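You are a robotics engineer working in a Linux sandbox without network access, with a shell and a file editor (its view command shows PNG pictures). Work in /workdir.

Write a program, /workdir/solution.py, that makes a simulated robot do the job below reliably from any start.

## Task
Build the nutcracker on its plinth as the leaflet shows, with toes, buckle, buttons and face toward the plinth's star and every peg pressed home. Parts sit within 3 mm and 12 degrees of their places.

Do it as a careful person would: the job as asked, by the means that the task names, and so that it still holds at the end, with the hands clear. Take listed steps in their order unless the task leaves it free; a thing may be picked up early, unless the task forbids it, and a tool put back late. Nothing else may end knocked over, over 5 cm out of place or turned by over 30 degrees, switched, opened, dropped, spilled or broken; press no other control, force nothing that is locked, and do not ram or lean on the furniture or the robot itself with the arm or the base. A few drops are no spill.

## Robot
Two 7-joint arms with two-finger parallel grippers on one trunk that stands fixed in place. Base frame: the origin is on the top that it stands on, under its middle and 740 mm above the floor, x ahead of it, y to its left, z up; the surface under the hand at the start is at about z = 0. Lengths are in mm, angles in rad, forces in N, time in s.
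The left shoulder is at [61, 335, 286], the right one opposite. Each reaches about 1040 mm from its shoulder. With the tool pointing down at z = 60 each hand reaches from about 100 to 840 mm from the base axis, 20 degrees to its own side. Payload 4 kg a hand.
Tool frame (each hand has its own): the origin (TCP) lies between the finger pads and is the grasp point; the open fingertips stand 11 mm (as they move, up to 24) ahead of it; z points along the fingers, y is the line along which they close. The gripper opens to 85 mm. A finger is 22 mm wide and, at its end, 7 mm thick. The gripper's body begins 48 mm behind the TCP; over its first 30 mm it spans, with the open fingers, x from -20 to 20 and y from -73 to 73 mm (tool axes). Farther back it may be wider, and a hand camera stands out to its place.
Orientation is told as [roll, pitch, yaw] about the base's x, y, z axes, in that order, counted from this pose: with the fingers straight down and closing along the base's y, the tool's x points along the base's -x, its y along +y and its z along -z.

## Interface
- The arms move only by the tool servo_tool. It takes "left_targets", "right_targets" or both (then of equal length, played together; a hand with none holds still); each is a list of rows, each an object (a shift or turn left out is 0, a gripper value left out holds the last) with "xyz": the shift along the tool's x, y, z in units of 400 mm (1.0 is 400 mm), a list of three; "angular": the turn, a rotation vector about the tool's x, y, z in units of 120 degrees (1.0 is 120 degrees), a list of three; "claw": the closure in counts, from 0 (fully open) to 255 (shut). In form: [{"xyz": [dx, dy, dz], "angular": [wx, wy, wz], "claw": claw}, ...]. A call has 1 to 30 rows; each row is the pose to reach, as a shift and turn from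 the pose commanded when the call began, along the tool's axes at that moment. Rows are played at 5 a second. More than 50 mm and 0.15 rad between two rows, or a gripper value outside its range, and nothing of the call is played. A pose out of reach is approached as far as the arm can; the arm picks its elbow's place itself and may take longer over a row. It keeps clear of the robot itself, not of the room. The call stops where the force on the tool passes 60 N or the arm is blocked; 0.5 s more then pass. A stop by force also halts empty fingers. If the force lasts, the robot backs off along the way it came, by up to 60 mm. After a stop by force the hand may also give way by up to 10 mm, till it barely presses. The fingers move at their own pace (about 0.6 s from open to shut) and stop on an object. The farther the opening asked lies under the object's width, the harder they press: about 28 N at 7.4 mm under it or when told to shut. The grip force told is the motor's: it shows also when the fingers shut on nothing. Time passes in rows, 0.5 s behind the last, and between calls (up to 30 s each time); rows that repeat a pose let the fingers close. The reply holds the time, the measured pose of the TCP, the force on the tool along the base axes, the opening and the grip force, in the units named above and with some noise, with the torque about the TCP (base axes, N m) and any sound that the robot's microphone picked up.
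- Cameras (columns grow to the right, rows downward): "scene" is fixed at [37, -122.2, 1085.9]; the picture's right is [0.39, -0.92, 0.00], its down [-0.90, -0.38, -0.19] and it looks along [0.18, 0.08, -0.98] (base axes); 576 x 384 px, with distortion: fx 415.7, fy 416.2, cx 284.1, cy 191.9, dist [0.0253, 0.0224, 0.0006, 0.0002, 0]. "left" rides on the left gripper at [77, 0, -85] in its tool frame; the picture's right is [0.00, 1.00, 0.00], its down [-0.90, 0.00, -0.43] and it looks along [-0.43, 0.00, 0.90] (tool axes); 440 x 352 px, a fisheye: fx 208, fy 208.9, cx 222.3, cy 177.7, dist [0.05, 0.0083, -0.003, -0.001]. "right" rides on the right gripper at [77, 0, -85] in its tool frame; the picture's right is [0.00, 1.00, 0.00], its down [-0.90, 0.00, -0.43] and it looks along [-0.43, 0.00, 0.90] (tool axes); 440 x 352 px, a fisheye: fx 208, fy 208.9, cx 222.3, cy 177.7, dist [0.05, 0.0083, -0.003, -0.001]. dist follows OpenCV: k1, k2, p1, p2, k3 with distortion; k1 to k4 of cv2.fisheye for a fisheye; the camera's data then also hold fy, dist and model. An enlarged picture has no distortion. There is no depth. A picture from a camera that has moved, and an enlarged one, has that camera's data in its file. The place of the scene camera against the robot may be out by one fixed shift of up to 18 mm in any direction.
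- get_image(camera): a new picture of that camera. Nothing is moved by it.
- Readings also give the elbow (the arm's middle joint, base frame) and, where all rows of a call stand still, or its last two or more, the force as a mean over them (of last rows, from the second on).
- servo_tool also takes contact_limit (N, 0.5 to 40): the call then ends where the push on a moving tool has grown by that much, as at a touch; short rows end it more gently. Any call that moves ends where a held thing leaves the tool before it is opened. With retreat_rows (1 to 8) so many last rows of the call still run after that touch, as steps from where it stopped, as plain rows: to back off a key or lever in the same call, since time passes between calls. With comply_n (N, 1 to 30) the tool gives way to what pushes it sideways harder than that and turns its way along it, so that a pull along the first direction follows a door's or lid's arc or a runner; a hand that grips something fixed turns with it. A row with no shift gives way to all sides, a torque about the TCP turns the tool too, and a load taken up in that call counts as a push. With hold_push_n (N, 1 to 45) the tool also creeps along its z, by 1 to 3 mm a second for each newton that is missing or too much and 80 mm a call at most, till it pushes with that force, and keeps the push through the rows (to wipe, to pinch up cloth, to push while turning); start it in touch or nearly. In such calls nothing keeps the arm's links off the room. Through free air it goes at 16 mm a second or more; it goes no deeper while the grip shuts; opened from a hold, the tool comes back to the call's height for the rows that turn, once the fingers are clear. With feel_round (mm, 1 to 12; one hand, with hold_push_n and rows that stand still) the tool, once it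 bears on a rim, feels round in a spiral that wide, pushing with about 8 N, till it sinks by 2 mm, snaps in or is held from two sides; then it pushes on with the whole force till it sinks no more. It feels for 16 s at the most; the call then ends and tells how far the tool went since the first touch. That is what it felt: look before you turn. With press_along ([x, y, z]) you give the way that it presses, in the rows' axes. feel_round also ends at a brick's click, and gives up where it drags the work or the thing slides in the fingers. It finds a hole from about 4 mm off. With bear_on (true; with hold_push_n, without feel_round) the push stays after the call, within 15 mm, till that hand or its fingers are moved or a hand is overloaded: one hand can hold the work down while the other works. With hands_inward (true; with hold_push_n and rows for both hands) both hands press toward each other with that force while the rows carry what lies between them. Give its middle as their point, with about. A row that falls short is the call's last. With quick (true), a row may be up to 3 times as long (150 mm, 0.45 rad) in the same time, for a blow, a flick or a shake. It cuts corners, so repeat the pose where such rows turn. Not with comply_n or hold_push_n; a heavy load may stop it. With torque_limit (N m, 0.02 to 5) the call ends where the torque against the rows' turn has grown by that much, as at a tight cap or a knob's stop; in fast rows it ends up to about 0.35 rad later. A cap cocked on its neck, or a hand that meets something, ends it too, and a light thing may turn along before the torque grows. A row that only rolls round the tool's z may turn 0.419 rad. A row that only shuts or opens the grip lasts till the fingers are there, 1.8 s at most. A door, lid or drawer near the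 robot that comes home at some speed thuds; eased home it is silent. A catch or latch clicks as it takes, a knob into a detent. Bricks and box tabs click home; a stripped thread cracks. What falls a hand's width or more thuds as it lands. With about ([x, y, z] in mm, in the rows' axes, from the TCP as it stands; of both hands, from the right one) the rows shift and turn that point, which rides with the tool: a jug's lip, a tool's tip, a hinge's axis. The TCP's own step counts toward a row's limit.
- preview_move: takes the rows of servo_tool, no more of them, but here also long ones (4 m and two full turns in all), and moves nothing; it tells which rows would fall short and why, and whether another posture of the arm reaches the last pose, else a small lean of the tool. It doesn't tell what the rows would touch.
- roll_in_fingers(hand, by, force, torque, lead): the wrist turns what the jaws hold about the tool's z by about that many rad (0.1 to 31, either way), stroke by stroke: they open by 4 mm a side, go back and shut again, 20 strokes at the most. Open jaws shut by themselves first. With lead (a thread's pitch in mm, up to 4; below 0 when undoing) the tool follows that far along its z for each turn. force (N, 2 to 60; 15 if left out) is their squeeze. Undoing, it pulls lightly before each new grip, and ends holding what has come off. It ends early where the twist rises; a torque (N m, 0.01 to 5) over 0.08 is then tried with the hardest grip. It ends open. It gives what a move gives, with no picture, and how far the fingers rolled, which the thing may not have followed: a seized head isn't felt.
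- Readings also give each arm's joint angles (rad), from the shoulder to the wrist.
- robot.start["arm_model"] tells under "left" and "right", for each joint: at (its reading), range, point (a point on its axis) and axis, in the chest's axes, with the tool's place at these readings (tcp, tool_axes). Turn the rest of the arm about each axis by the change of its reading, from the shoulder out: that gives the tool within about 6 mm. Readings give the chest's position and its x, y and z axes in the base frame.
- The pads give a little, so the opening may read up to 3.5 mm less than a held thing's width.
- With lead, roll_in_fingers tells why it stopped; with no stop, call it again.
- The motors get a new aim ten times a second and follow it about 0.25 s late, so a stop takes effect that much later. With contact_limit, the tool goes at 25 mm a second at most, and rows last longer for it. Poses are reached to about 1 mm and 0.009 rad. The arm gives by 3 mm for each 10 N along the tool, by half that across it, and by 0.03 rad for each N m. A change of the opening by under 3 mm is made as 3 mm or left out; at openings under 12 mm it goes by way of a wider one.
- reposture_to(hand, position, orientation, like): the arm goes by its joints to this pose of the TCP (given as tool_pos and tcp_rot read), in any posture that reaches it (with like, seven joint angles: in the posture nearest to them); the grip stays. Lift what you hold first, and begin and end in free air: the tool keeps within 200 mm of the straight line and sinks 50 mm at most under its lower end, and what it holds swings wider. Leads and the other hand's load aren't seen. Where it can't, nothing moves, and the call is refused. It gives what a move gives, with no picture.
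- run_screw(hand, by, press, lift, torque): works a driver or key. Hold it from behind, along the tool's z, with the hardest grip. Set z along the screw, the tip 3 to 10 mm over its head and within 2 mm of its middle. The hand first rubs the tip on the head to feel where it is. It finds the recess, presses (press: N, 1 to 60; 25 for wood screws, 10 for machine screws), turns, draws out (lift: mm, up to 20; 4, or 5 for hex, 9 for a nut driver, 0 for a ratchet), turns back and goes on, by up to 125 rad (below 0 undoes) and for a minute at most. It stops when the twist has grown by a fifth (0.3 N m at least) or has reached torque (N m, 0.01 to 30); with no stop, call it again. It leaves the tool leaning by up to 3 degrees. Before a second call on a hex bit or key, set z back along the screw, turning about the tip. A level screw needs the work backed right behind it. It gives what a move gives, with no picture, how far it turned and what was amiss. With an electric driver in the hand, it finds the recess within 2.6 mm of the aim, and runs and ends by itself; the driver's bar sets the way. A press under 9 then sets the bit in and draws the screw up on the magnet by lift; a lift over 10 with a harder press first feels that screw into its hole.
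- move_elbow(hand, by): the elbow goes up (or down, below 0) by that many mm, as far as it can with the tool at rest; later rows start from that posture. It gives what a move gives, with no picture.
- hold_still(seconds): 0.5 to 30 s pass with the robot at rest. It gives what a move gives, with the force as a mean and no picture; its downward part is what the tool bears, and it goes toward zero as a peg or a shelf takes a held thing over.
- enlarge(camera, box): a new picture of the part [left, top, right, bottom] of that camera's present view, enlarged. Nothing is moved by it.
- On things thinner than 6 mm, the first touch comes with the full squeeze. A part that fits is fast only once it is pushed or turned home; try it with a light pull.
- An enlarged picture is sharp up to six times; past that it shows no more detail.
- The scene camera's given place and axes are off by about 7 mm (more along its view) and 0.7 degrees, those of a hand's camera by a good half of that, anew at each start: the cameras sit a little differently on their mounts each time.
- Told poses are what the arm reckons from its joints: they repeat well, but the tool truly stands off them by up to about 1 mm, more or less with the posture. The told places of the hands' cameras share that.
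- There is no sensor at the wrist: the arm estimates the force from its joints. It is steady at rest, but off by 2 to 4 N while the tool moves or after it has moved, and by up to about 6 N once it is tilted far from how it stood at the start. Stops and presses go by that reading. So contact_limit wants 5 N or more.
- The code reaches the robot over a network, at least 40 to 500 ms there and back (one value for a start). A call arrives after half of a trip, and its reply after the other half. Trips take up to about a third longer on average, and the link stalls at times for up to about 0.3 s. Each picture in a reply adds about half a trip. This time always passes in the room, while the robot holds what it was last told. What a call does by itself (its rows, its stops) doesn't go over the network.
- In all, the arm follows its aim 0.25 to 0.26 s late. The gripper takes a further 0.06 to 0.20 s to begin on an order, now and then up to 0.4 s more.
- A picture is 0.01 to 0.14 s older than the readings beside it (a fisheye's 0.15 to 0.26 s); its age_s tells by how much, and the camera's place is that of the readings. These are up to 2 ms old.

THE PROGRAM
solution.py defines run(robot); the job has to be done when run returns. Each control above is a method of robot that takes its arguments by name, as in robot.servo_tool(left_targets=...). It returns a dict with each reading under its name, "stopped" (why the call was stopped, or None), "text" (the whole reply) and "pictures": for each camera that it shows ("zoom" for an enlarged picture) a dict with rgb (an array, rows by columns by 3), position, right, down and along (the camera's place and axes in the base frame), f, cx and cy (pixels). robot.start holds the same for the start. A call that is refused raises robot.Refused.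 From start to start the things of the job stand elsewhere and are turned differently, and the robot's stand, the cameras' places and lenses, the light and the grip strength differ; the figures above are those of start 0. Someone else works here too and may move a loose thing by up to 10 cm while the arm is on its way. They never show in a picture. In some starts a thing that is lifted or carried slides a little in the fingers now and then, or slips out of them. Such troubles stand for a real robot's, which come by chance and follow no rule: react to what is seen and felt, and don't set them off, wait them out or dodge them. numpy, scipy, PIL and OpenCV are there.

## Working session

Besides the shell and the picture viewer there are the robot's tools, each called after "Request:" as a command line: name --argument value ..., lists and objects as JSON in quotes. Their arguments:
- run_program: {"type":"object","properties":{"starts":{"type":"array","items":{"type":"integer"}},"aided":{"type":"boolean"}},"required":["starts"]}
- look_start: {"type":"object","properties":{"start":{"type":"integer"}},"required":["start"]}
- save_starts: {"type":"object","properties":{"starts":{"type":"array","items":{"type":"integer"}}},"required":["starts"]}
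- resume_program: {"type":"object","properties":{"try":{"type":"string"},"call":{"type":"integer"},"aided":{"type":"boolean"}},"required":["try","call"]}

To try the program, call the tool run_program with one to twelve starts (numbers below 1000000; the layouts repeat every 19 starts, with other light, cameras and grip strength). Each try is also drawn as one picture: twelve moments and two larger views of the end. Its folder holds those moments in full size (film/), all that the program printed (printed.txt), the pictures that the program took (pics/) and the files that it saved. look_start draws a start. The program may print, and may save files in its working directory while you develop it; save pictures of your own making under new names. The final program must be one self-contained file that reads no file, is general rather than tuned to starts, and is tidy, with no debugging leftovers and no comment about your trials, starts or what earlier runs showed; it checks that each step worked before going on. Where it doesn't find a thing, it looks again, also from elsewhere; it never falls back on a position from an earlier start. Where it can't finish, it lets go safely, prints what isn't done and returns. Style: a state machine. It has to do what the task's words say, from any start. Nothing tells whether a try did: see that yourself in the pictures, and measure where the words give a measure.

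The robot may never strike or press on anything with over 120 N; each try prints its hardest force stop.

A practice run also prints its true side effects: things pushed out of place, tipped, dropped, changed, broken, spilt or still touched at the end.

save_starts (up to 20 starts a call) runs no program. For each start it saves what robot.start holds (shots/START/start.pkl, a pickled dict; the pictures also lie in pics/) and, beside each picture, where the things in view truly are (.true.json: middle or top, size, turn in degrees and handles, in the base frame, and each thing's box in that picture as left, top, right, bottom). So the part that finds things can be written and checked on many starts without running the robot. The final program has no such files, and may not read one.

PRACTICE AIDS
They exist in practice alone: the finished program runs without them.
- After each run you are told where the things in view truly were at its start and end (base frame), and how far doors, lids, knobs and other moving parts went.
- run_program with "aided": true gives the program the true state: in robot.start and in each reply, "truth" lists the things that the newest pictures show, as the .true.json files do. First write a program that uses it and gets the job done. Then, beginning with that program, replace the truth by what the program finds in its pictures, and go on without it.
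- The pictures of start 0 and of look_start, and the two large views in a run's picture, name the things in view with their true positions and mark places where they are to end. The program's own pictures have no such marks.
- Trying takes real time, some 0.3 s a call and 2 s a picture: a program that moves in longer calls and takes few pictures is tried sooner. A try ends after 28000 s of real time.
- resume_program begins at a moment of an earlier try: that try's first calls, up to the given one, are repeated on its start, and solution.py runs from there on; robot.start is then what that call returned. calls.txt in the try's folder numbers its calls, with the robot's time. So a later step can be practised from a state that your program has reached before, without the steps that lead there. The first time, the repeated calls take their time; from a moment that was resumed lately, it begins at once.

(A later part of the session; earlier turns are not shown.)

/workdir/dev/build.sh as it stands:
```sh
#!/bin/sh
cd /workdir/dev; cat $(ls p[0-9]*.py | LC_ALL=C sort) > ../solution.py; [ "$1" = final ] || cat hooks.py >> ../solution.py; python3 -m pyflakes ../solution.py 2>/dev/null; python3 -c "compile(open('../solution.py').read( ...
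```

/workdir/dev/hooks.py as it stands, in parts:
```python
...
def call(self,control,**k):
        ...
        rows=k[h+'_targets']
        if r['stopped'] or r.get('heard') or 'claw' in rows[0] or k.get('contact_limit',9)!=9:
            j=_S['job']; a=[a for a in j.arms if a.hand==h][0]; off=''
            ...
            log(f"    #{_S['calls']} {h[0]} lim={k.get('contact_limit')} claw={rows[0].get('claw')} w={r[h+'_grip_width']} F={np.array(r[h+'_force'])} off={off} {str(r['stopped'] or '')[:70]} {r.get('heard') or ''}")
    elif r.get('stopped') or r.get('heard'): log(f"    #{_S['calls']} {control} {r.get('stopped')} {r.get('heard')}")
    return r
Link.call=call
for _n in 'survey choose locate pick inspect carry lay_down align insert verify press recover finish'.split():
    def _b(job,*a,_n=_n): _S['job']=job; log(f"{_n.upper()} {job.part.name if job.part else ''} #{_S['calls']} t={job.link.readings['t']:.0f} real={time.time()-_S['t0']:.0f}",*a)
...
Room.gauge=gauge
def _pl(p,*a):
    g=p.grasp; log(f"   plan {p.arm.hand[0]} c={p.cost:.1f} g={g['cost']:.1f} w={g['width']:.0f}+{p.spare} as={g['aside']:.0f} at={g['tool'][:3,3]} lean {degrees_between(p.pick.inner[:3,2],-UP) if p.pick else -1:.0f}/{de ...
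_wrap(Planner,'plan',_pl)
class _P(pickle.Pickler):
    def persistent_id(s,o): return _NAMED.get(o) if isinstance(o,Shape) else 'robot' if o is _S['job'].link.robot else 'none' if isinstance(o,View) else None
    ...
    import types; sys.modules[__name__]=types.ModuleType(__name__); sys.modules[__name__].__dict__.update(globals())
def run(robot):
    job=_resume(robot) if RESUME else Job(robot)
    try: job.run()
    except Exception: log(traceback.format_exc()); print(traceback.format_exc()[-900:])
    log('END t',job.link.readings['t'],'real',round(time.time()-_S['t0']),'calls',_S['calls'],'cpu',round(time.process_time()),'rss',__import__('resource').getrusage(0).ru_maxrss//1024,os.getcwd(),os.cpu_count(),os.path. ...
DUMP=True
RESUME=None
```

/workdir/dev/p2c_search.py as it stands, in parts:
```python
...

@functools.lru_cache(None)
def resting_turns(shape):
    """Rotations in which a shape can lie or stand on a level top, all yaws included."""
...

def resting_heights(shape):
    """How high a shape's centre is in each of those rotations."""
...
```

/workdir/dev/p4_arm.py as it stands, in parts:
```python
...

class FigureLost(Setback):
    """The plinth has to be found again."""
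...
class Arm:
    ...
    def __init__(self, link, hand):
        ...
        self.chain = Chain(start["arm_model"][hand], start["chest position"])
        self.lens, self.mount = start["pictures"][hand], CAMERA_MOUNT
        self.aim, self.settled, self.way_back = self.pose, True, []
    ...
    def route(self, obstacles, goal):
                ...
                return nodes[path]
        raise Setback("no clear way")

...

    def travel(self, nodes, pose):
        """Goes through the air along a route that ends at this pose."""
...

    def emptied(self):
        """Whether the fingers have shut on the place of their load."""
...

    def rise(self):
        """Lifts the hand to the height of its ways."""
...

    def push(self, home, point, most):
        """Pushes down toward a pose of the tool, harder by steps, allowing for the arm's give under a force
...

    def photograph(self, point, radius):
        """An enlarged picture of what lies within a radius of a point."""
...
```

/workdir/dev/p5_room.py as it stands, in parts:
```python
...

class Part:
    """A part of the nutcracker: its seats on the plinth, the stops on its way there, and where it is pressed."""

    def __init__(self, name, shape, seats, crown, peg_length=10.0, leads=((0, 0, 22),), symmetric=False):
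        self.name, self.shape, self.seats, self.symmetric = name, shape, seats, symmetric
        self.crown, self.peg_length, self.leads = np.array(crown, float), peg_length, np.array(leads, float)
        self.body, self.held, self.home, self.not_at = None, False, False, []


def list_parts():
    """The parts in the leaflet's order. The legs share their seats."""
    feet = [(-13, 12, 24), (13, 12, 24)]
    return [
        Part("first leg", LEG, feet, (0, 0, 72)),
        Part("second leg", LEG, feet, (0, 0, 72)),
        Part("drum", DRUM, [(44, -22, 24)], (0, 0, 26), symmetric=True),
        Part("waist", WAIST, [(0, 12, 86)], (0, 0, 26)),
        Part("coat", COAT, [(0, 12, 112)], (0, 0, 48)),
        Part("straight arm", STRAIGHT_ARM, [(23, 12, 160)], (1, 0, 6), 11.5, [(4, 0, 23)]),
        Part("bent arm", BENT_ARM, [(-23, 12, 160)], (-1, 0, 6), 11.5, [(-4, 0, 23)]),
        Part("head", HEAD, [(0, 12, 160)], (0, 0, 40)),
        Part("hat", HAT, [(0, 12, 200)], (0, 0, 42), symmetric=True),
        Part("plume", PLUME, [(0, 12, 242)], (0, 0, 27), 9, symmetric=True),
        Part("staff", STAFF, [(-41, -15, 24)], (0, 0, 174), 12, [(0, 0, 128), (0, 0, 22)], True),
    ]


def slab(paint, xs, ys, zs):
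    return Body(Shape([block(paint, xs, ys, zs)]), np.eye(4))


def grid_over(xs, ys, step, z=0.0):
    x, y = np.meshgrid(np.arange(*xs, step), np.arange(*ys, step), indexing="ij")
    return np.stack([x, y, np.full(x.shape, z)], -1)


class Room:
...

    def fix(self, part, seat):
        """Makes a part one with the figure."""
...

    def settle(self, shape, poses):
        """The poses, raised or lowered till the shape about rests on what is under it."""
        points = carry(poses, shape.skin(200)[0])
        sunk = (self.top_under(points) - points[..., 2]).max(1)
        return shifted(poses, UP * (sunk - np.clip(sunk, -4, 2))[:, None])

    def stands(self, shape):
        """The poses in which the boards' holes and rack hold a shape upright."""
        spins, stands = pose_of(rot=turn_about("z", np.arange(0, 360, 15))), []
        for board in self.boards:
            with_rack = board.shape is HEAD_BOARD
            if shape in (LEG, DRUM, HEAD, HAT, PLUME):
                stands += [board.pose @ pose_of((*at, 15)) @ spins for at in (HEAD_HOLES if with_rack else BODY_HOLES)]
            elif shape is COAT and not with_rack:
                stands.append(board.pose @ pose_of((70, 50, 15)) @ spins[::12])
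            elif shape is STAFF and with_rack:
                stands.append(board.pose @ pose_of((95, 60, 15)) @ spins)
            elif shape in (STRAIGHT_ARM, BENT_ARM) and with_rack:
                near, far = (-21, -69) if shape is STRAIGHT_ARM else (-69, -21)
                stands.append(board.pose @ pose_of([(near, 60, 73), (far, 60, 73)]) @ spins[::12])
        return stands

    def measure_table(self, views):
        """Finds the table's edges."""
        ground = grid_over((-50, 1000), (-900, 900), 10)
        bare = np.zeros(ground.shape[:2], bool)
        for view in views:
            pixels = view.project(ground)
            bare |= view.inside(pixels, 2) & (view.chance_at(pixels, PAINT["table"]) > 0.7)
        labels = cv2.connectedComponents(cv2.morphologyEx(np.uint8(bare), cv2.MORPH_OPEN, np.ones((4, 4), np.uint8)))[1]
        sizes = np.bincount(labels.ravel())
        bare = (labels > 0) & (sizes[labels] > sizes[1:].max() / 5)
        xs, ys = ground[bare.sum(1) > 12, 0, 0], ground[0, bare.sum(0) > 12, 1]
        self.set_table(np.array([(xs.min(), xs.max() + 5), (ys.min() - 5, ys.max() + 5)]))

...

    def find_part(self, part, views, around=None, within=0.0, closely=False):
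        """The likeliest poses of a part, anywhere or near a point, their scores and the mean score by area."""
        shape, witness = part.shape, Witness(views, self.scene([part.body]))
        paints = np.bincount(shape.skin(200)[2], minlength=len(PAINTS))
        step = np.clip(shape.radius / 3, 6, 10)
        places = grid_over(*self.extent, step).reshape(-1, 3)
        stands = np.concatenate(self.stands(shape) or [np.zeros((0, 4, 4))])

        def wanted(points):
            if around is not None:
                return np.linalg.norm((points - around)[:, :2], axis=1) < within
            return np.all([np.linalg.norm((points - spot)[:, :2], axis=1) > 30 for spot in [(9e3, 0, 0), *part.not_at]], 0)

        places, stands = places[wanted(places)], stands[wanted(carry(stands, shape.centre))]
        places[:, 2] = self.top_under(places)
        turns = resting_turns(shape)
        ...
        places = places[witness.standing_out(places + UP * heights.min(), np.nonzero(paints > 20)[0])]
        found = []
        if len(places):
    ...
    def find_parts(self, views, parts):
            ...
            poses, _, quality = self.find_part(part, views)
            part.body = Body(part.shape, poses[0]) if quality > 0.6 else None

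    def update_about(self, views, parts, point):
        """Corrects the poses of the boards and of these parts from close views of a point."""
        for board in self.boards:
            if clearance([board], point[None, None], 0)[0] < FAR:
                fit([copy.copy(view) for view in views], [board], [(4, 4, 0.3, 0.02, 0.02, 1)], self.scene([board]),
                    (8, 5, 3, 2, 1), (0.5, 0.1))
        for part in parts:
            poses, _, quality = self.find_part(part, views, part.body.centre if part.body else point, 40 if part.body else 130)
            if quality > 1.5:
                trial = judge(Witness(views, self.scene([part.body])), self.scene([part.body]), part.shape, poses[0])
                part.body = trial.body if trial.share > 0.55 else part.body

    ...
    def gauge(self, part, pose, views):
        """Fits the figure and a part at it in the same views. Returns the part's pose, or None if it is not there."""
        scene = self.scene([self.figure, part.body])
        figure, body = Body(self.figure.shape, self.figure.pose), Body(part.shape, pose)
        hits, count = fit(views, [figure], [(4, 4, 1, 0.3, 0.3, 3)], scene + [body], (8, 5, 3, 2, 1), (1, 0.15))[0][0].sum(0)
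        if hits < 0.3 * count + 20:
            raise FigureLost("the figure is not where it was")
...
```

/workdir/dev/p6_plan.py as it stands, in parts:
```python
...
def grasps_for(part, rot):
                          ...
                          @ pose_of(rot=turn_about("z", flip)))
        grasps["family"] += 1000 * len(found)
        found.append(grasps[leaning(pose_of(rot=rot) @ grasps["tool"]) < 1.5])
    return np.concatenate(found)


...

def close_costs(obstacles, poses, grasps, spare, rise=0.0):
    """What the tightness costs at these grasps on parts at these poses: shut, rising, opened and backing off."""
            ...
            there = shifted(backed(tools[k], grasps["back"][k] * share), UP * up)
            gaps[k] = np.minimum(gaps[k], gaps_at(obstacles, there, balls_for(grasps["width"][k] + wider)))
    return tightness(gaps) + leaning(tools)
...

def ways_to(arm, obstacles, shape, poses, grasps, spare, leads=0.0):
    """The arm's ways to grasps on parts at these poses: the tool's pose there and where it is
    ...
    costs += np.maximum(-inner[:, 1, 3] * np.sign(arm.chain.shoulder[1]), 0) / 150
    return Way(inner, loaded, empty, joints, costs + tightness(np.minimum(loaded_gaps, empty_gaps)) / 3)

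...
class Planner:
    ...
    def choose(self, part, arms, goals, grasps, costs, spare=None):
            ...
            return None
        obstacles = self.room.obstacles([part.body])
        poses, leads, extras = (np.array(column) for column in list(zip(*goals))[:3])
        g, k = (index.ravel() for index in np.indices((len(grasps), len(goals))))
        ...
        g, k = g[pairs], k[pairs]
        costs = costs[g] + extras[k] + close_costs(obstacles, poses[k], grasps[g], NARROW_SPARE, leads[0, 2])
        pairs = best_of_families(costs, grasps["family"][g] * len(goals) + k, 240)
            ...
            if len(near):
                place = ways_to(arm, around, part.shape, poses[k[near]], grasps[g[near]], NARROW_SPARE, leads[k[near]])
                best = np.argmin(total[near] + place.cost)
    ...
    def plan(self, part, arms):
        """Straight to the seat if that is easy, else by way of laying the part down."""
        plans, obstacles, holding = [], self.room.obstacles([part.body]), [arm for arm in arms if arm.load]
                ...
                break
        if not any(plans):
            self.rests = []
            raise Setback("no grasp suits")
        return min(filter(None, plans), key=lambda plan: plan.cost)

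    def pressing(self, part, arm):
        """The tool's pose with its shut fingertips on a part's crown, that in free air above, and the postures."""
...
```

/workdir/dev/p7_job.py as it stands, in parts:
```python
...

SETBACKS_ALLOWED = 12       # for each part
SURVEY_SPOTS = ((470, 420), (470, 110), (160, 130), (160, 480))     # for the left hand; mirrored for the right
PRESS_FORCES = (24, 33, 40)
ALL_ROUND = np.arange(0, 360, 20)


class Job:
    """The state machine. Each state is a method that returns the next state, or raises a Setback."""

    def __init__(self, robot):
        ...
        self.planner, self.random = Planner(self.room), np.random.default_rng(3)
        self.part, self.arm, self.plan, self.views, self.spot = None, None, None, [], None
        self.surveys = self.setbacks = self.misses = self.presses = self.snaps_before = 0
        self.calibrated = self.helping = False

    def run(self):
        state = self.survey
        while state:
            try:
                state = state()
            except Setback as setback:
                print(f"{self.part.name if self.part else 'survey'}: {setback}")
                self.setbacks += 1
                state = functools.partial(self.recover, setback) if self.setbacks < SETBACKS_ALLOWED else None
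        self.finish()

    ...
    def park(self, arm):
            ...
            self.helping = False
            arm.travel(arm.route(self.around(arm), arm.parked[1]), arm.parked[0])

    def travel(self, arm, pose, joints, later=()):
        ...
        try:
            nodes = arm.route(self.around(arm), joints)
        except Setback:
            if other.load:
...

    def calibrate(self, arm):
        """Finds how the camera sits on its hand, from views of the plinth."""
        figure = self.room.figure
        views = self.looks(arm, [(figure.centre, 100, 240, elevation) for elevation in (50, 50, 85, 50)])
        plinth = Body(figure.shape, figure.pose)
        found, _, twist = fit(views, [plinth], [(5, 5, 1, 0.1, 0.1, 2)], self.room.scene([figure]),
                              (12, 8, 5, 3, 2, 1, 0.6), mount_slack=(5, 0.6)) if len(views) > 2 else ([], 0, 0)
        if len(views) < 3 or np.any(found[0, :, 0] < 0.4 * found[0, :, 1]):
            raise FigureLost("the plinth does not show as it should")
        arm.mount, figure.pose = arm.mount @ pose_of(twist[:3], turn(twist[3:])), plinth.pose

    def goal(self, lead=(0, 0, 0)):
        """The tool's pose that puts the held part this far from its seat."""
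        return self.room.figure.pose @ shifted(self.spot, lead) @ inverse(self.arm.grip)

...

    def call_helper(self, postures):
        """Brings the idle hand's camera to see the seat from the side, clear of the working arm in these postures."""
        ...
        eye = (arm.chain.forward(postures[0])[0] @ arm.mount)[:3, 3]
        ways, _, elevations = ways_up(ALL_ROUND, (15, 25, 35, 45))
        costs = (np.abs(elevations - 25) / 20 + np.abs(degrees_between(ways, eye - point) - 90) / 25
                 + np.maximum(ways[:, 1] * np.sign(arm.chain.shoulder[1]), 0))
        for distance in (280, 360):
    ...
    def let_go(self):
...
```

```bash
cd /workdir/dev; python3 - <<'E'
from ed import *
f='p4_arm.py'
sub(f,'''class FigureLost(Setback):''','''class NoWay(Setback):
    """No way through the air is clear."""


class FigureLost(Setback):''')
sub(f,'raise Setback("no clear way")','raise NoWay("no clear way")')
between(f,'    def travel(self, nodes, pose):','    def emptied','''    def travel(self, obstacles, pose, joints):
        """Goes through the air to a pose in this posture."""
        lack = WAY_GAP - self.way_gaps([], self.aim[None], self.balls())[0]
        if lack > 2:
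            self.go(shifted(self.aim, UP * (lack + 4)), 12)
        nodes = self.route(obstacles, joints)
        stops = np.concatenate([nodes[:1]] + [np.linspace(a, b, int(np.abs(b - a).max()) + 2)[1:]
                                              for a, b in zip(nodes, nodes[1:])])
        for number in range(1, len(stops)):
            self.hop(stops[number - 1], stops[number], pose if number == len(stops) - 1 else None)
            if self.emptied():
                raise Setback("it slipped out of the fingers")

''')
between(f,'    def rise(self):','    def push(','')

f='p5_room.py'
between(f,'class Part:','def slab(','''class Part:
    """A part of the nutcracker: its seats on the plinth, the stops on its way there, whether it snaps home,
    and its crown, where it is pressed, with the width of what stands up from there between the fingers."""

    def __init__(self, name, shape, seats, crown, peg_length=10.0, leads=((0, 0, 22),), snaps=True,
                 symmetric=False, crown_peg=0.0):
        self.name, self.shape, self.seats, self.snaps, self.symmetric = name, shape, seats, snaps, symmetric
        self.crown, self.crown_peg = np.array(crown, float), crown_peg
        self.peg_length, self.leads = peg_length, np.array(leads, float)
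        self.body, self.held, self.home, self.not_at = None, False, False, []

    def may_be_at(self, points):
        """Whether these places are apart from those where it has been missed."""
        spots = np.reshape(self.not_at, (-1, 1, 3))
        return np.all(np.linalg.norm((points - spots)[..., :2], axis=-1) > 30, 0)


def list_parts():
    """The parts in the leaflet's order. The legs share their seats."""
    feet = [(-13, 12, 24), (13, 12, 24)]
    return [
        Part("first leg", LEG, feet, (0, 0, 62), crown_peg=8),
        Part("second leg", LEG, feet, (0, 0, 62), crown_peg=8),
        Part("drum", DRUM, [(44, -22, 24)], (0, 0, 26), symmetric=True),
        Part("waist", WAIST, [(0, 12, 86)], (0, 0, 26), snaps=False),
        Part("coat", COAT, [(0, 12, 112)], (0, 0, 48)),
        Part("straight arm", STRAIGHT_ARM, [(23, 12, 160)], (1, 0, 6), 11.5, [(4, 0, 23)], snaps=False),
        Part("bent arm", BENT_ARM, [(-23, 12, 160)], (-1, 0, 6), 11.5, [(-4, 0, 23)], snaps=False),
        Part("head", HEAD, [(0, 12, 160)], (0, 0, 40)),
        Part("hat", HAT, [(0, 12, 200)], (0, 0, 42), symmetric=True),
        Part("plume", PLUME, [(0, 12, 242)], (0, 0, 27), 9, symmetric=True),
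        Part("staff", STAFF, [(-41, -15, 24)], (0, 0, 174), 12, [(0, 0, 128), (0, 0, 22)], snaps=False, symmetric=True),
    ]


''')
sub(f,'''    def fix(self, part, seat):''','''    def next_part(self):
        return next((part for part in self.parts if not part.home), None)

    def fix(self, part, seat):''')
between(f,'    def settle(self','    def measure_table','''    def settle(self, shape, poses):
        """The poses, raised or lowered till the shape about rests on what is under it, but not on end."""
        points = carry(poses, shape.skin(200)[0])
        tops = self.top_under(points)
        sunk = (tops - points[..., 2]).max(1)
        headroom = tops.max(1) + resting_heights(shape).max() + 10 - carry(poses, shape.centre)[:, 2]
        return shifted(poses, UP * np.minimum(sunk - np.clip(sunk, -4, 2), headroom)[:, None])

    def stands(self, part):
        """The poses in which the boards' holes and rack, or its seat, may hold a part upright."""
        shape, spins, stands = part.shape, pose_of(rot=turn_about("z", np.arange(0, 360, 15))), []
        for board in self.boards:
            with_rack = board.shape is HEAD_BOARD
            if shape in (LEG, DRUM, HEAD, HAT, PLUME):
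                stands += [board.pose @ pose_of((*at, 15)) @ spins for at in (HEAD_HOLES if with_rack else BODY_HOLES)]
            elif shape is COAT and not with_rack:
                stands.append(board.pose @ pose_of((70, 50, 15)) @ spins[::12])
            elif shape is STAFF and with_rack:
                stands.append(board.pose @ pose_of((95, 60, 15)) @ spins)
            elif shape in (STRAIGHT_ARM, BENT_ARM) and with_rack:
                near, far = (-21, -69) if shape is STRAIGHT_ARM else (-69, -21)
                stands.append(board.pose @ pose_of([(near, 60, 73), (far, 60, 73)]) @ spins[::12])
        if part is self.next_part():
            stands += [self.figure.pose @ pose_of(seat + UP * up) @ spins for seat in part.seats for up in (0, 6)]
        return np.concatenate(stands + [np.zeros((0, 4, 4))])

    def presume_staff(self):
        """Till the staff is seen, or missed there, the hands keep clear of it as if it stood in its block."""
        staff = self.parts[-1]
        body = Body(STAFF, self.stands(staff)[0])
        if not staff.body and not staff.home and staff.may_be_at(body.centre[None])[0]:
            staff.body = body

''')
between(f,'    def find_part(self, part','        found = []','''    def find_part(self, part, views, around=None, within=0.0, closely=False):
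        """The likeliest poses of a part, anywhere or near a point, their scores and the mean score by area."""
        shape, witness = part.shape, Witness(views, self.scene([part.body]))
        paints = np.bincount(shape.skin(200)[2], minlength=len(PAINTS))
        places, stands = grid_over(*self.extent, np.clip(shape.radius / 3, 6, 10)).reshape(-1, 3), self.stands(part)

        def wanted(points):
            return part.may_be_at(points) if around is None else np.linalg.norm((points - around)[:, :2], axis=1) < within

        places, stands = places[wanted(places)], stands[wanted(carry(stands, shape.centre))]
        places = places[clearance([self.leaflet, *self.walls, *self.posts], places[:, None] + UP * 10, 0) > 10]
        places[:, 2] = self.top_under(places)
        turns, heights = resting_turns(shape), resting_heights(shape)
        places = places[witness.standing_out(places + UP * heights.min(), np.nonzero(paints > 20)[0])]
''')
sub(f,'''            part.body = Body(part.shape, poses[0]) if quality > 0.6 else None

    def update_about(self, views, parts, point):
        """Corrects the poses of the boards and of these parts from close views of a point."""
        for board in self.boards:
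            if clearance([board], point[None, None], 0)[0] < FAR:
                fit([copy.copy(view) for view in views], [board], [(4, 4, 0.3, 0.02, 0.02, 1)], self.scene([board]),
                    (8, 5, 3, 2, 1), (0.5, 0.1))
''','''            part.body = Body(part.shape, poses[0]) if quality > 0.6 else None
        self.presume_staff()

    def refit_board(self, board, views):
        fit([copy.copy(view) for view in views], [board], [(4, 4, 0.3, 0.02, 0.02, 1)], self.scene([board]),
            (8, 5, 3, 2, 1), (0.5, 0.1))

    def update_about(self, views, parts, point):
        """Corrects the poses of the boards and of these parts from close views of a point."""
        for board in self.boards:
            if clearance([board], point[None, None], 0)[0] < FAR:
                self.refit_board(board, views)
''')
sub(f,'''        scene = self.scene([self.figure, part.body])
        figure, body''','''        scene = self.scene([self.figure, part.body])
        for view, doubt in zip(views, (0.4, 2.0)):
            view.doubt = doubt
        figure, body''')
sub(f,'''        """Fits the figure and a part at it in the same views. Returns the part's pose, or None if it is not there."""''',
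'''        """Fits the figure and a part at it in the same views, as the hand that took the first one reckons.
        Returns the part's pose, or None if it is not there."""''')
sub('p2c_search.py','''def resting_heights(shape):''','''@functools.lru_cache(None)
def resting_heights(shape):''')

f='p6_plan.py'
sub(f,'''        grasps["family"] += 1000 * len(found)
''','''        grasps["family"] += 1000 * len(found)
        camera_aside = np.linalg.norm((grasps["tool"] @ CAMERA_MOUNT)[:, :2, 3], axis=1)
        grasps["cost"] += np.maximum(50 - camera_aside, 0) / 40
''')
sub(f,'''def close_costs(obstacles, poses, grasps, spare, rise=0.0):''','''def close_costs(obstacles, poses, grasps, spare, rise=0.0, lenience=0.0):''')
sub(f,'''balls_for(grasps["width"][k] + wider)))''','''balls_for(grasps["width"][k] + wider)) + lenience)''')
sub(f,'''def ways_to(arm, obstacles, shape, poses, grasps, spare, leads=0.0):''','''def ways_to(arm, obstacles, shape, poses, grasps, spare, leads=0.0, lenience=0.0):''')
sub(f,'''tightness(np.minimum(loaded_gaps, empty_gaps)) / 3)''','''tightness(np.minimum(loaded_gaps, empty_gaps) + lenience) / 3)''')
sub(f,'''        obstacles = self.room.obstacles([part.body])
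        poses, leads, extras''','''        obstacles, lenience = self.room.obstacles([part.body]), 0.0 if spare else 2.0
        poses, leads, extras''')
sub(f,'''grasps[g], NARROW_SPARE, leads[0, 2])''','''grasps[g], NARROW_SPARE, leads[0, 2], lenience)''')
sub(f,'''NARROW_SPARE, leads[k[near]])''','''NARROW_SPARE, leads[k[near]],
                                lenience)''')
between(f,'    def pressing(self',None,'''    def putting_away(self, part, arm):
        """A plan to lower what a hand holds onto any free spot, the fingers down, or None."""
        tools, balls = pose_of(rot=turn_about("z", np.arange(0, 360, 30)) @ FINGERS_DOWN), arm.balls()
        reach = (balls[:, 2] + balls[:, 3]).max() + 3
        goals = [Goal(shifted(tool, spot + UP * reach) @ arm.grip, UP, 0.0, None)
                 for spot in self.free_spots(part, 8) for tool in tools]
        return self.choose(part, [arm], goals, grasp_held(arm), np.zeros(1))

    def pressing(self, part, arm, opening):
        """The cost of putting an arm's fingertips on a part's crown, the tool's pose there,
        that in free air above, and the postures at both."""
        leans = [0] if part.crown_peg else [0, -15, 15]
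        turns = (turn_about("z", np.arange(0, 360, 15))[:, None] @ turn_about("y", leans) @ FINGERS_DOWN).reshape(-1, 3, 3)
        tips = turns @ (0, 3.5 if part.shape in (PLUME, STAFF) else 0, fingertip(part.crown_peg))
        inner = pose_of(carry(part.body.pose, part.crown) - tips, turns)
        obstacles, balls = self.room.obstacles([part.body]), balls_for(np.full(len(inner), opening))
        around = obstacles + arm.other.bodies(arm.other.parked[1])
        outer, gaps = arm.climb(around + [part.body], shifted(inner, UP * 15), balls)
        joints, costs = arm.postures(around, inner, outer)
        costs += (tightness(np.minimum(gaps, gaps_at(obstacles, shifted(inner, -UP * 6), balls) + 3))
                  + 60 * leaning(inner) + 0.15 * np.abs(joints[:, 1] - arm.joints).sum(1)
                  + part.crown_peg * (turns[:, :, 1] @ self.room.figure.pose[:3, 0]) ** 2)
        best = costs.argmin()
        return costs[best], inner[best], outer[best], joints[best]
''')

f='p7_job.py'
sub(f,'''PRESS_FORCES = (24, 33, 40)
ALL_ROUND = np.arange(0, 360, 20)
''','''ALL_ROUND = np.arange(0, 360, 20)
PECKS = np.vstack([np.zeros(3), ways_up(np.arange(0, 360, 60), [0])[0] * 1.4])     # where a peg feels for its hole
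GRIP_FORCE, PRESS_FORCES = 28, (42, 50, 50)     # on a part that snaps home,
LOOSE_SHARE = 0.4                               # and how much of that on one that does not
''')
sub(f,'''        self.part, self.arm, self.plan, self.views, self.spot = None, None, None, [], None
        self.surveys = self.setbacks = self.misses = self.presses = self.snaps_before = 0
''','''        self.part = self.arm = self.plan = self.seat = self.spot = None
        self.surveys = self.setbacks = self.presses = self.snaps_before = 0
        self.views = []
''')
sub(f,'''            arm.travel(arm.route(self.around(arm), arm.parked[1]), arm.parked[0])''','''            arm.travel(self.around(arm), *arm.parked)''')
between(f,'''        try:
            nodes = arm.route''','    def photograph','''        try:
            arm.travel(self.around(arm), pose, joints)
        except NoWay:
            if other.load:
                raise
            self.park(other)
            arm.travel(self.around(arm), pose, joints)

''')
between(f,'    def calibrate(self','    def goal(','''    def calibrate(self, arm):
        """Finds how the camera sits on its hand, from views of the plinth. Returns the change."""
        figure = self.room.figure
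        views = self.looks(arm, [(figure.centre, 100, 250, elevation) for elevation in (50, 50, 85, 50)])
        plinth = Body(figure.shape, figure.pose)
        found, _, twist = fit(views, [plinth], [(5, 5, 1, 0.1, 0.1, 2)], self.room.scene([figure]),
                              (12, 8, 5, 3, 2, 1, 0.6), mount_slack=(5, 0.6))
        if np.sum(found[0, :, 0] > 0.4 * found[0, :, 1]) < 3:
            raise FigureLost("the plinth does not show as it should")
        change = pose_of(twist[:3], turn(twist[3:]))
        arm.mount, arm.calibrated, figure.pose = arm.mount @ change, True, plinth.pose
        return change

''')
sub('p4_arm.py','''        self.lens, self.mount = start["pictures"][hand], CAMERA_MOUNT''','''        self.lens, self.mount, self.calibrated = start["pictures"][hand], CAMERA_MOUNT, False''')
sub(f,'self.calibrated = self.helping = False','self.helping = False')
sub(f,'''    def call_helper(self''','''    def height(self):
        """How far the held part is over its seat."""
        return self.offset(self.arm.pose @ self.arm.grip)[0][2]

    def seated(self):
        """Whether the part stands in its seat, home or not."""
        off, turned = self.offset(self.part.body.pose)
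        return np.hypot(*off[:2]) < 5 and turned < 10 and abs(off[2]) < self.part.peg_length - 1

    def snapped(self):
        return self.link.snaps > self.snaps_before

    def push(self, home, force):
        crown = carry(self.room.figure.pose @ self.spot, self.part.crown)
        self.arm.push(home, crown, force * (1 if self.part.snaps else LOOSE_SHARE))
        self.arm.relax()

    def call_helper(self''')
sub(f,'''ways_up(ALL_ROUND, (15, 25, 35, 45))''','''ways_up(ALL_ROUND, (15, 25, 35, 45, 55))''')
sub(f,'''        for distance in (280, 360):
            with contextlib.suppress(Setback):
                self.station(arm.other, point, distance, ways, costs, self.room.figure, ghosts)''','''        for distance in (280, 360, 450):
            with contextlib.suppress(Setback):
                self.station(arm.other, point, distance, ways, costs, part.body, ghosts)''')
sub(f,'''        grasp = grasp_held(arm)[0]
        arm.relax()
''','''        grasp = grasp_held(arm)[0]
''')
between(f,'    def survey(self):','    def locate(self):','''    def survey(self):
        """Looks over the whole table and finds the plinth, the boards and the leaflet."""
        room, views = self.room, {}
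        self.surveys, self.helping = self.surveys + 1, False
        for arm in self.arms:
            arm.parked = arm.parked or arm.vantage(room.obstacles(), [], arm.mirror * (330, 400, 0),
                                                   ways_up((150, 180, 210), (70, 80))[0], 520, np.zeros(6))
        for arm in self.arms:
            spots = np.c_[SURVEY_SPOTS + self.random.normal(0, 40, (4, 2)) * (self.surveys > 1), np.zeros(4)]
            views[arm] = self.looks(arm, [(spot * arm.mirror, 270, 480, 78 if self.surveys % 2 else 62) for spot in spots])
        self.views = sum(views.values(), [])
        if len(self.views) < 3:
            raise Setback("the table cannot be looked over")
        if not room.figure:
            room.measure_table(self.views)
        if not room.find_figure(self.views):
            raise FigureLost("the plinth was not found")
        room.find_furniture(self.views)
        if not room.leaflet or len(room.boards) < 2:
            raise FigureLost("the boards and the leaflet were not all found")
        room.presume_staff()
        for arm in self.arms:
            arm.floor = LOOSE_HEIGHT
        for arm in self.arms[::-1]:
            change = np.eye(4) if arm.calibrated else self.calibrate(arm)
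            for view in views[arm]:
                view.pose = view.pose @ change
        return self.take_stock

    def take_stock(self):
        """Looks over the boards and finds the loose parts."""
        room = self.room
        for board in room.boards:
            views = self.looks(self.arm_for(board.centre), [(board.centre * (1, 1, 0) + UP * 40, 190, 400, 52)] * 2)
            self.views += views
            room.refit_board(board, self.views)
        room.find_parts(self.views, [part for part in room.parts if not part.home and not part.held])
        return self.choose

    def choose(self):
        """Takes up the first part that is not home."""
        part = self.room.next_part()
        if part is not self.part:
            self.part, self.setbacks, self.snaps_before = part, 0, self.link.snaps
        return part and (self.inspect if part.held else self.locate)

''')
sub('p4_arm.py','''        self.lens, self.mount,''','''        self.mirror = np.array([1, np.sign(self.chain.shoulder[1]), 1])
        self.lens, self.mount,''')
sub('p6_plan.py','np.sign(arm.chain.shoulder[1])','arm.mirror[1]')
sub(f,'np.sign(arm.chain.shoulder[1])','arm.mirror[1]')
sub('p5_room.py','''        """Finds the table's edges."""
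''','''        """Finds the pictures' usual colour cast, and the table's edges."""
        middle = [slab("table", (80, 420), (-480, 480), (-30, 0))]
        self.usual_cast = colour_cast(np.concatenate([view.bare_tones(middle) for view in views]), np.zeros(3))
''')
sub('p5_room.py','''            pixels = view.project(ground)
''','''            pixels = view.develop(self.scene(), self.usual_cast).project(ground)
''')
sub(f,'''        arm, distance = self.arm_for(centre), 200 + size
''','''        arm, distance = self.arm_for(centre), 200 + size
        self.arm, self.presses = arm, 0
''')
sub(f,'''        near = [other for other''','''        for self.seat in part.seats:
            self.spot = pose_of(self.seat)
            if self.seated():
                return self.verify
        near = [other for other''')
between(f,'    def carry(self):',None,'''    def carry(self):
        """Brings the part over its seat, or over a place to lay it down."""
        arm = self.arm
        self.plan = plan = self.planner.plan(self.part, self.arms)
        if not plan:
            self.put_away()
            raise Setback("it cannot be brought to its seat as it is held")
        if plan.goal.seat:
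            self.seat, self.spot = plan.goal.seat, inverse(self.room.figure.pose) @ plan.goal.pose
            self.call_helper(plan.place.joints)
        self.travel(arm, plan.place.loaded, plan.place.joints[1], plan.place.joints)
        return self.align if plan.goal.seat else self.lay_down

    def lay_down(self):
        """Lays the part down to take it anew."""
        arm, inner = self.arm, self.plan.place.inner
        self.setbacks += 1
        arm.enter(shifted(inner, self.plan.goal.lead))
        arm.slide(shifted(inner, -UP * 1.5), 2, contact_limit=6)
        arm.relax()
        self.let_go()
        return self.locate

    def align(self):
        """Lowers the part to just over its seat, measuring on the way."""
        arm, figure = self.arm, self.room.figure.pose
        slid, turned = self.gauge_held()
        if slid > 6 or turned > 8 or gap_between(figure, self.room.figure.pose)[0] > 8:
            self.setbacks += 1
            return self.carry
        for lead in self.part.leads:
            arm.enter(self.goal(lead))
            for _ in range(3):
                self.gauge_held()
                off, turned = self.offset(arm.pose @ arm.grip)
                arm.enter(self.goal(lead))
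                if np.linalg.norm(off - lead) < 2 and turned < 2:
                    break
        return self.insert

    def insert(self):
        """Feels for the hole with the peg, and pushes the part home as far as the grip will."""
        arm, length = self.arm, self.part.peg_length
        arm.way_back.append(self.goal(UP * (length + 4)))
        for aside in PECKS:
            arm.slide(self.goal(aside + UP * (length + 3)), 4, contact_limit=9)
            for _ in range(2):
                if self.height() > length + 0.5:
                    arm.slide(self.goal(aside), 2, contact_limit=7)
            if self.height() < length - 1.4:
                break
            arm.slide(self.goal(aside + UP * (length + 3)), 4)
        else:
            raise Setback("the peg does not find its hole")
        self.push(self.goal(aside), GRIP_FORCE)
        if not self.snapped():
            with contextlib.suppress(Setback):
                self.gauge_held()
            if self.height() > length - 2.2:
                raise Setback("the peg missed its hole")
        self.let_go()
        return self.verify

    def verify(self):
        """Looks whether the part is home."""
        part = self.part
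        if not self.helping:
            self.call_helper([self.arm.joints])
        pose = self.gauge(part.body.pose)
        if pose is not None:
            part.body.pose = pose
        if not self.snapped():
            if pose is None or not self.seated():
                raise Setback("it does not stand in its seat")
            if self.offset(pose)[0][2] > 1.3 or (part.snaps and self.presses < 2):
                return self.press
        self.room.fix(part, self.seat)
        return self.choose

    def press(self):
        """Presses the part home with the fingertips, which hold a leg upright by its upper peg."""
        part, opening = self.part, self.part.crown_peg and self.part.crown_peg + NARROW_SPARE
        if self.presses == len(PRESS_FORCES):
            raise Setback("it does not go home")
        self.presses += 1
        choices = [(*self.planner.pressing(part, arm, opening), arm) for arm in (self.arm, self.arm.other)]
        cost, inner, outer, joints, arm = min(choices, key=lambda choice: choice[0] + 3 * (choice[-1] is not self.arm))
        if np.isinf(cost):
            raise Setback("there is no room to press it")
        self.arm, self.helping, home = arm, self.helping and arm is self.arm, self.room.figure.pose @ self.spot
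        arm.open_to(opening)
        self.travel(arm, outer, joints[1], joints)
        arm.enter(shifted(inner, UP * 3))
        arm.way_back.append(arm.aim)
        arm.open_to(0)
        self.push(shifted(inner, carry(home, part.crown) - carry(part.body.pose, part.crown)),
                  PRESS_FORCES[self.presses - 1])
        arm.open_to(opening)
        arm.withdraw()
        part.body.pose = home
        return self.verify

    def recover(self, setback):
        """Brings the hands back into free air and takes the work up again from what is known."""
        room, part = self.room, self.part
        for arm in self.arms:
            arm.withdraw()
            if arm.emptied():
                centre = arm.held()[0].centre
                part.body.pose = shifted(part.body.pose, (centre - part.body.centre) * (1, 1, 0))
                arm.load, part.held = None, False
            if isinstance(setback, FigureLost) and room.figure:
                arm.floor = max(arm.floor, room.figure.shape.corners[:, 2].max() + 10)
        return self.survey if isinstance(setback, FigureLost) or not part or not part.body else self.choose

    def finish(self):
        """Leaves the hands empty and clear, and tells what is not done."""
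        for arm in self.arms:
            with contextlib.suppress(Setback):
                arm.withdraw()
                if arm.load:
                    self.put_away()
                if arm.parked:
                    self.park(arm)
        undone = [part.name for part in self.room.parts if not part.home]
        print("Not done: " + ", ".join(undone) if undone else "The nutcracker is built.")


def run(robot):
    Job(robot).run()
''')
sub(f,'''    # ---- states
''','''    def put_away(self):
        """Lowers the held part onto a free spot, or where it is, and lets go."""
        plan = self.planner.putting_away(self.part, self.arm)
        if plan:
            with contextlib.suppress(NoWay):
                self.travel(self.arm, plan.place.loaded, plan.place.joints[1], plan.place.joints)
        self.arm.slide(shifted(self.arm.aim, -UP * 400), 5, contact_limit=7)
        self.let_go()

    # ---- states
''')
sub(f,'''        plan = self.planner.plan(part, self.arms)
        arm, grasp''','''        plan = self.planner.plan(part, self.arms)
        if not plan:
            raise Setback("no grasp suits")
        arm, grasp''')
sub('p6_plan.py','''        if not any(plans):
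            self.rests = []
            raise Setback("no grasp suits")
        return min(filter(None, plans), key=lambda plan: plan.cost)''','''        self.rests = self.rests if any(plans) else []
        return min(filter(None, plans), key=lambda plan: plan.cost, default=None)''')
sub('p6_plan.py','''"""Straight to the seat if that is easy, else by way of laying the part down."""''','''"""Straight to the seat if that is easy, else by way of laying the part down, or None."""''')
sub(f,'''        while state:
            try:
                state = state()
            except Setback as setback:
                print(f"{self.part.name if self.part else 'survey'}: {setback}")
                self.setbacks += 1
                state = functools.partial(self.recover, setback) if self.setbacks < SETBACKS_ALLOWED else None
''','''        while state and self.setbacks < SETBACKS_ALLOWED:
            try:
                state = state()
            except Setback as setback:
                print(f"{self.part.name if self.part else 'survey'}: {setback}")
                self.setbacks += 1
                state = functools.partial(self.recover, setback)
''')
sub(f,'SETBACKS_ALLOWED = 12 ','SETBACKS_ALLOWED = 14 ')

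f='hooks.py'
sub(f,"'survey choose","'survey take_stock choose")
sub(f,'''def _pl(p,*a):
''','''def _pl(p,*a):
    if not p: return log('   plan None')
''')
between(f,'class _P(','def run(robot)','''def _mine(o): return (isinstance(o,type) or callable(o) and hasattr(o,'__code__')) and globals().get(getattr(o,'__name__','')) is o
class _P(pickle.Pickler):
    def persistent_id(s,o): return _NAMED.get(o) if isinstance(o,Shape) else o.__name__ if _mine(o) else 'robot' if o is _S['job'].link.robot else 'none' if isinstance(o,View) and not _S.get('kv') else None
    def reducer_override(s,o):
        if isinstance(o,tuple) and hasattr(o,'_fields'): return type(o),tuple(o)
        if _mine(type(o)): return _new,(type(o),),{k:(v if k!='_skins' else {}) for k,v in o.__dict__.items() if k not in('smooth','chances') and not callable(v)}
        return NotImplemented
def _new(c): return c.__new__(c)
def _keep(name):
    def keep(job,*a):
        _S['job']=job; job.link.readings.pop('pictures',None)
        with open(f"state{_S['calls']}_{name}.pkl",'wb') as f: _P(f).dump(job)
        if name==STOP_AT: raise SystemError('stop')
    return keep
for _n in 'choose pick carry align insert verify press'.split(): _wrap(Job,_n,before=_keep(_n))
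def _keep_views(room,views,parts):
    _S['kv']=True; _S['job'].link.readings.pop('pictures',None)
    with open(f"stock{_S['calls']}.pkl",'wb') as f: _P(f).dump(_S['job'])
    _S['kv']=False
_wrap(Room,'find_parts',before=_keep_views)
def _resume(robot):
    class U(pickle.Unpickler):
        def persistent_load(s,i): return robot if i=='robot' else None if i=='none' else globals()[i]
    job=U(open(RESUME,'rb')).load(); n,name=RESUME.split('state')[-1][:-4].split('_',1); _S['calls']=int(n); job.views=[]
    first=[getattr(job,name)]; job.survey=lambda: first.pop()() if first else Job.survey(job)
    return job
''')
sub(f,"    except Exception: log(","    except SystemError: pass\n    except Exception: log(")
sub(f,"RESUME=None","RESUME=None\nSTOP_AT=None")
sub(f,"        if r['stopped'] or r.get('heard') or 'claw' in rows[0] or k.get('contact_limit',9)!=9:","        if not _S.get('push') and (r['stopped'] or r.get('heard') or 'claw' in rows[0] or k.get('contact_limit',9)!=9):")
sub(f,"    elif r.get('stopped') or","        if _S.get('push'): _S['push'].append(f\"{(Arm.pose.fget(_S['job'].arm)[2,3]-_S['home'][2,3]):.1f}/{r[h+'_force'][2]:.0f}{r.get('heard') or ''}{'!' if r['stopped'] else ''}\")\n    elif r.get('stopped') or")
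sub(f,"def _mine(o)","_wrap(Arm,'push',lambda r,arm,home,*a:log(' '.join(_S.pop('push')),'side',((arm.pose-home)[:3,3]@_S['job'].room.figure.pose[:3,:3])[:2],'F',arm.force),before=lambda arm,home,*a:_S.update(push=[f\"    push #{_S['calls']}\"],home=home))\ndef _mine(o)")
E
cat >> dv.py <<'E'
def _new(c): return c.__new__(c)
def state(path):
    """a pickled job of a run"""
    class U(pickle.Unpickler):
        def persistent_load(s,i): return None if i in('robot','none') else globals()[i]
    job=U(open(glob.glob('/workdir/runs/'+path)[0],'rb')).load()
    for v in job.views:
        if v: v.smooth=cv2.GaussianBlur(v.rgb.astype(np.float32),(0,0),0.8); v.develop(job.room.scene(),job.room.usual_cast)
    return job
def truth(n):
    import json; d=json.load(open(f'/workdir/shots/{n%19}/pics/000_scene.true.json')); return d if isinstance(d,list) else d['things']
E
./build.sh; sed -i "s/^STOP_AT=None/STOP_AT='choose'/" ../solution.py
```

```text
2338 ../solution.py
```

Request:
run_program --starts '[2,7]' --aided true

```text
start 2: the program ran to its end; ended at 95 s after 68 calls; force stops 0; side effects: none; picture: runs/014_start2/film.png
truly, at the start (base frame, mm): plinth middle [202.0, 107.0, 12.0], turned 125.0 degrees; belted waist middle [275.0, 378.0, 28.0], turned 13.0 degrees; bent arm middle [326.0, -150.0, 54.0], turned -93.0 degrees; straight arm middle [336.0, -217.0, 49.0], turned -93.0 degrees; long staff middle [331.0, -324.0, 96.0], turned -93.0 degrees; booted leg middle [38.0, 467.0, 10.0], turned -46.0 degrees; booted leg middle [209.0, 385.0, 46.0], turned -90.0 degrees; buttoned coat middle [325.0, 281.0, 34.0], turned -90.0 degrees; bearded head middle [350.0, 553.0, 17.0], turned 176.0 degrees; tall hat middle [136.0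, -176.0, 20.0], turned 84.0 degrees; hat plume middle [146.0, -279.0, 8.0], turned -36.0 degrees; toy drum middle [216.0, -213.0, 23.0], turned -93.0 degrees; nutcracker leaflet middle [519.0, 118.0, 133.0], turned -90.0 degrees; head board middle [275.0, -226.0, 37.0], turned -93.0 degrees; body board middle [275.0, 350.0, 8.0], turned -90.0 degrees
truly, at the end (base frame, mm): plinth middle [202.0, 107.0, 12.0], turned 125.0 degrees; belted waist middle [275.0, 378.0, 28.0], turned 13.0 degrees; bent arm middle [326.0, -150.0, 54.0], turned -93.0 degrees; straight arm middle [336.0, -217.0, 49.0], turned -93.0 degrees; long staff middle [331.0, -324.0, 96.0], turned -93.0 degrees; booted leg middle [38.0, 467.0, 10.0], turned -46.0 degrees; booted leg middle [209.0, 385.0, 46.0], turned -90.0 degrees; buttoned coat middle [325.0, 281.0, 34.0], turned -90.0 degrees; bearded head middle [350.0, 553.0, 17.0], turned 176.0 degrees; tall hat middle [136.0, -176.0, 20.0], turned 84.0 degrees; hat plume middle [146.0, -279.0, 8.0], turned -36.0 degrees; toy drum middle [216.0, -213.0, 23.0], turned -93.0 degrees; nutcracker leaflet middle [519.0, 118.0, 133.0], turned -90.0 degrees; body board middle [275.0, 350.0, 8.0], turned -90.0 degrees; head board middle [275.0, -226.0, 37.0], turned -93.0 degrees

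start 7: the program ran to its end; ended at 120 s after 70 calls; force stops 0; side effects: none; picture: runs/014_start7/film.png
truly, at the start (base frame, mm): plinth middle [369.0, -91.0, 12.0], turned 71.0 degrees; belted waist middle [270.0, 135.0, 28.0], turned -90.0 degrees; bent arm middle [372.0, -291.0, 54.0], turned -90.0 degrees; straight arm middle [385.0, -358.0, 49.0], turned -90.0 degrees; long staff middle [386.0, -465.0, 96.0], turned -90.0 degrees; booted leg middle [138.0, 87.0, 10.0], turned -145.0 degrees; booted leg middle [259.0, 235.0, 46.0], turned -90.0 degrees; buttoned coat middle [375.0, 131.0, 34.0], turned -90.0 degrees; bearded head middle [510.0, 288.0, 17.0], turned -65.0 degrees; tall hat middle [157.0, -333.0, 20.0], turned -177.0 degrees; hat plume middle [180.0, -382.0, 8.0], turned -137.0 degrees; toy drum middle [265.0, -360.0, 23.0], turned -90.0 degrees; nutcracker leaflet middle [569.0, -68.0, 133.0], turned -86.0 degrees; head board middle [325.0, -370.0, 37.0], turned -90.0 degrees; body board middle [325.0, 200.0, 8.0], turned -90.0 degrees
truly, at the end (base frame, mm): plinth middle [369.0, -91.0, 12.0], turned 71.0 degrees; belted waist middle [270.0, 135.0, 28.0], turned -90.0 degrees; bent arm middle [372.0, -291.0, 54.0], turned -90.0 degrees; straight arm middle [385.0, -358.0, 49.0], turned -90.0 degrees; long staff middle [386.0, -465.0, 96.0], turned -90.0 degrees; booted leg middle [138.0, 87.0, 10.0], turned -145.0 degrees; booted leg middle [259.0, 235.0, 46.0], turned -90.0 degrees; buttoned coat middle [375.0, 131.0, 34.0], turned -90.0 degrees; bearded head middle [510.0, 288.0, 17.0], turned -65.0 degrees; tall hat middle [157.0, -333.0, 20.0], turned -177.0 degrees; hat plume middle [180.0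, -382.0, 8.0], turned -137.0 degrees; toy drum middle [265.0, -360.0, 23.0], turned -90.0 degrees; head board middle [325.0, -370.0, 37.0], turned -90.0 degrees; nutcracker leaflet middle [569.0, -68.0, 133.0], turned -86.0 degrees; body board middle [325.0, 200.0, 8.0], turned -90.0 degrees
```

```bash
cd /workdir/dev; cat > t_stock.py <<'E'
exec(open('dv.py').read())
def check(job,n):
    T=truth(n); out=[]
    for p in job.room.parts:
        ts=[t for t in T if TRUE[t['name']] is p.shape]
        if not p.body: out.append(f'{p.name} NONE'); continue
        e=min(np.linalg.norm(p.body.centre-t['centre']) for t in ts)
        if e>5: out.append(f'{p.name} {e:.0f} {p.body.centre.round()}')
    return out
if __name__=='__main__':
  for r in sys.argv[1:]:
    n=int(r.split('start')[1]); job=state(os.path.relpath(sorted(glob.glob(f'/workdir/runs/{r}/stock*.pkl'),key=os.path.getmtime)[0],'/workdir/runs')); t=time.time()
    Q={}; f=Room.find_part
    def g(s,part,*a,**k):
        x=f(s,part,*a,**k); Q[part.name]=x[2]; return x
    Room.find_part=g; job.room.find_parts(job.views,job.room.parts); Room.find_part=f
    print(r,len(job.views),check(job,n),' '.join(f'{Q[p.name]:.1f}' for p in job.room.parts),f'{time.time()-t:.0f}s')
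E
W=200 ./lg.sh 014_start2; python3 t_stock.py 014_start2 014_start7
```

```text
SURVEY  #0 t=0
   mount [3.9 4.1 7.9] [202.4 106.9   0.3]
   mount [-0.6 -2.   3.3] [202.4 107.9   0.4]
TAKE_STOCK  #53 t=72
   [ -50.  655. -555.  715.] figure [202.4 107.9   0.4] [array([274.1, 350. ,   7.8]), array([ 274.5, -225. ,   36.8])]
   first leg [ 39.3 463.6  15.1] tilt 85; second leg [208.6 384.6  48.3] tilt 1; drum [ 216.4 -211.5   24.2] tilt 1; waist [275.  377.9  28.7] tilt 5; coat [323.6 280.9  36.3] tilt 1; straight arm [ 3
END t 95.2 real 92 calls 68 cpu 19 rss 224 /workdir/runs/014_start2 2 True
014_start2 12 ['first leg 6 [ 39. 464.  15.]'] 2.6 1.9 2.1 2.7 2.8 2.3 1.9 2.4 2.6 2.3 1.4 13s
014_start7 12 [] 2.4 1.8 2.3 2.7 2.9 0.8 2.1 2.4 2.2 1.6 1.2 11s
```

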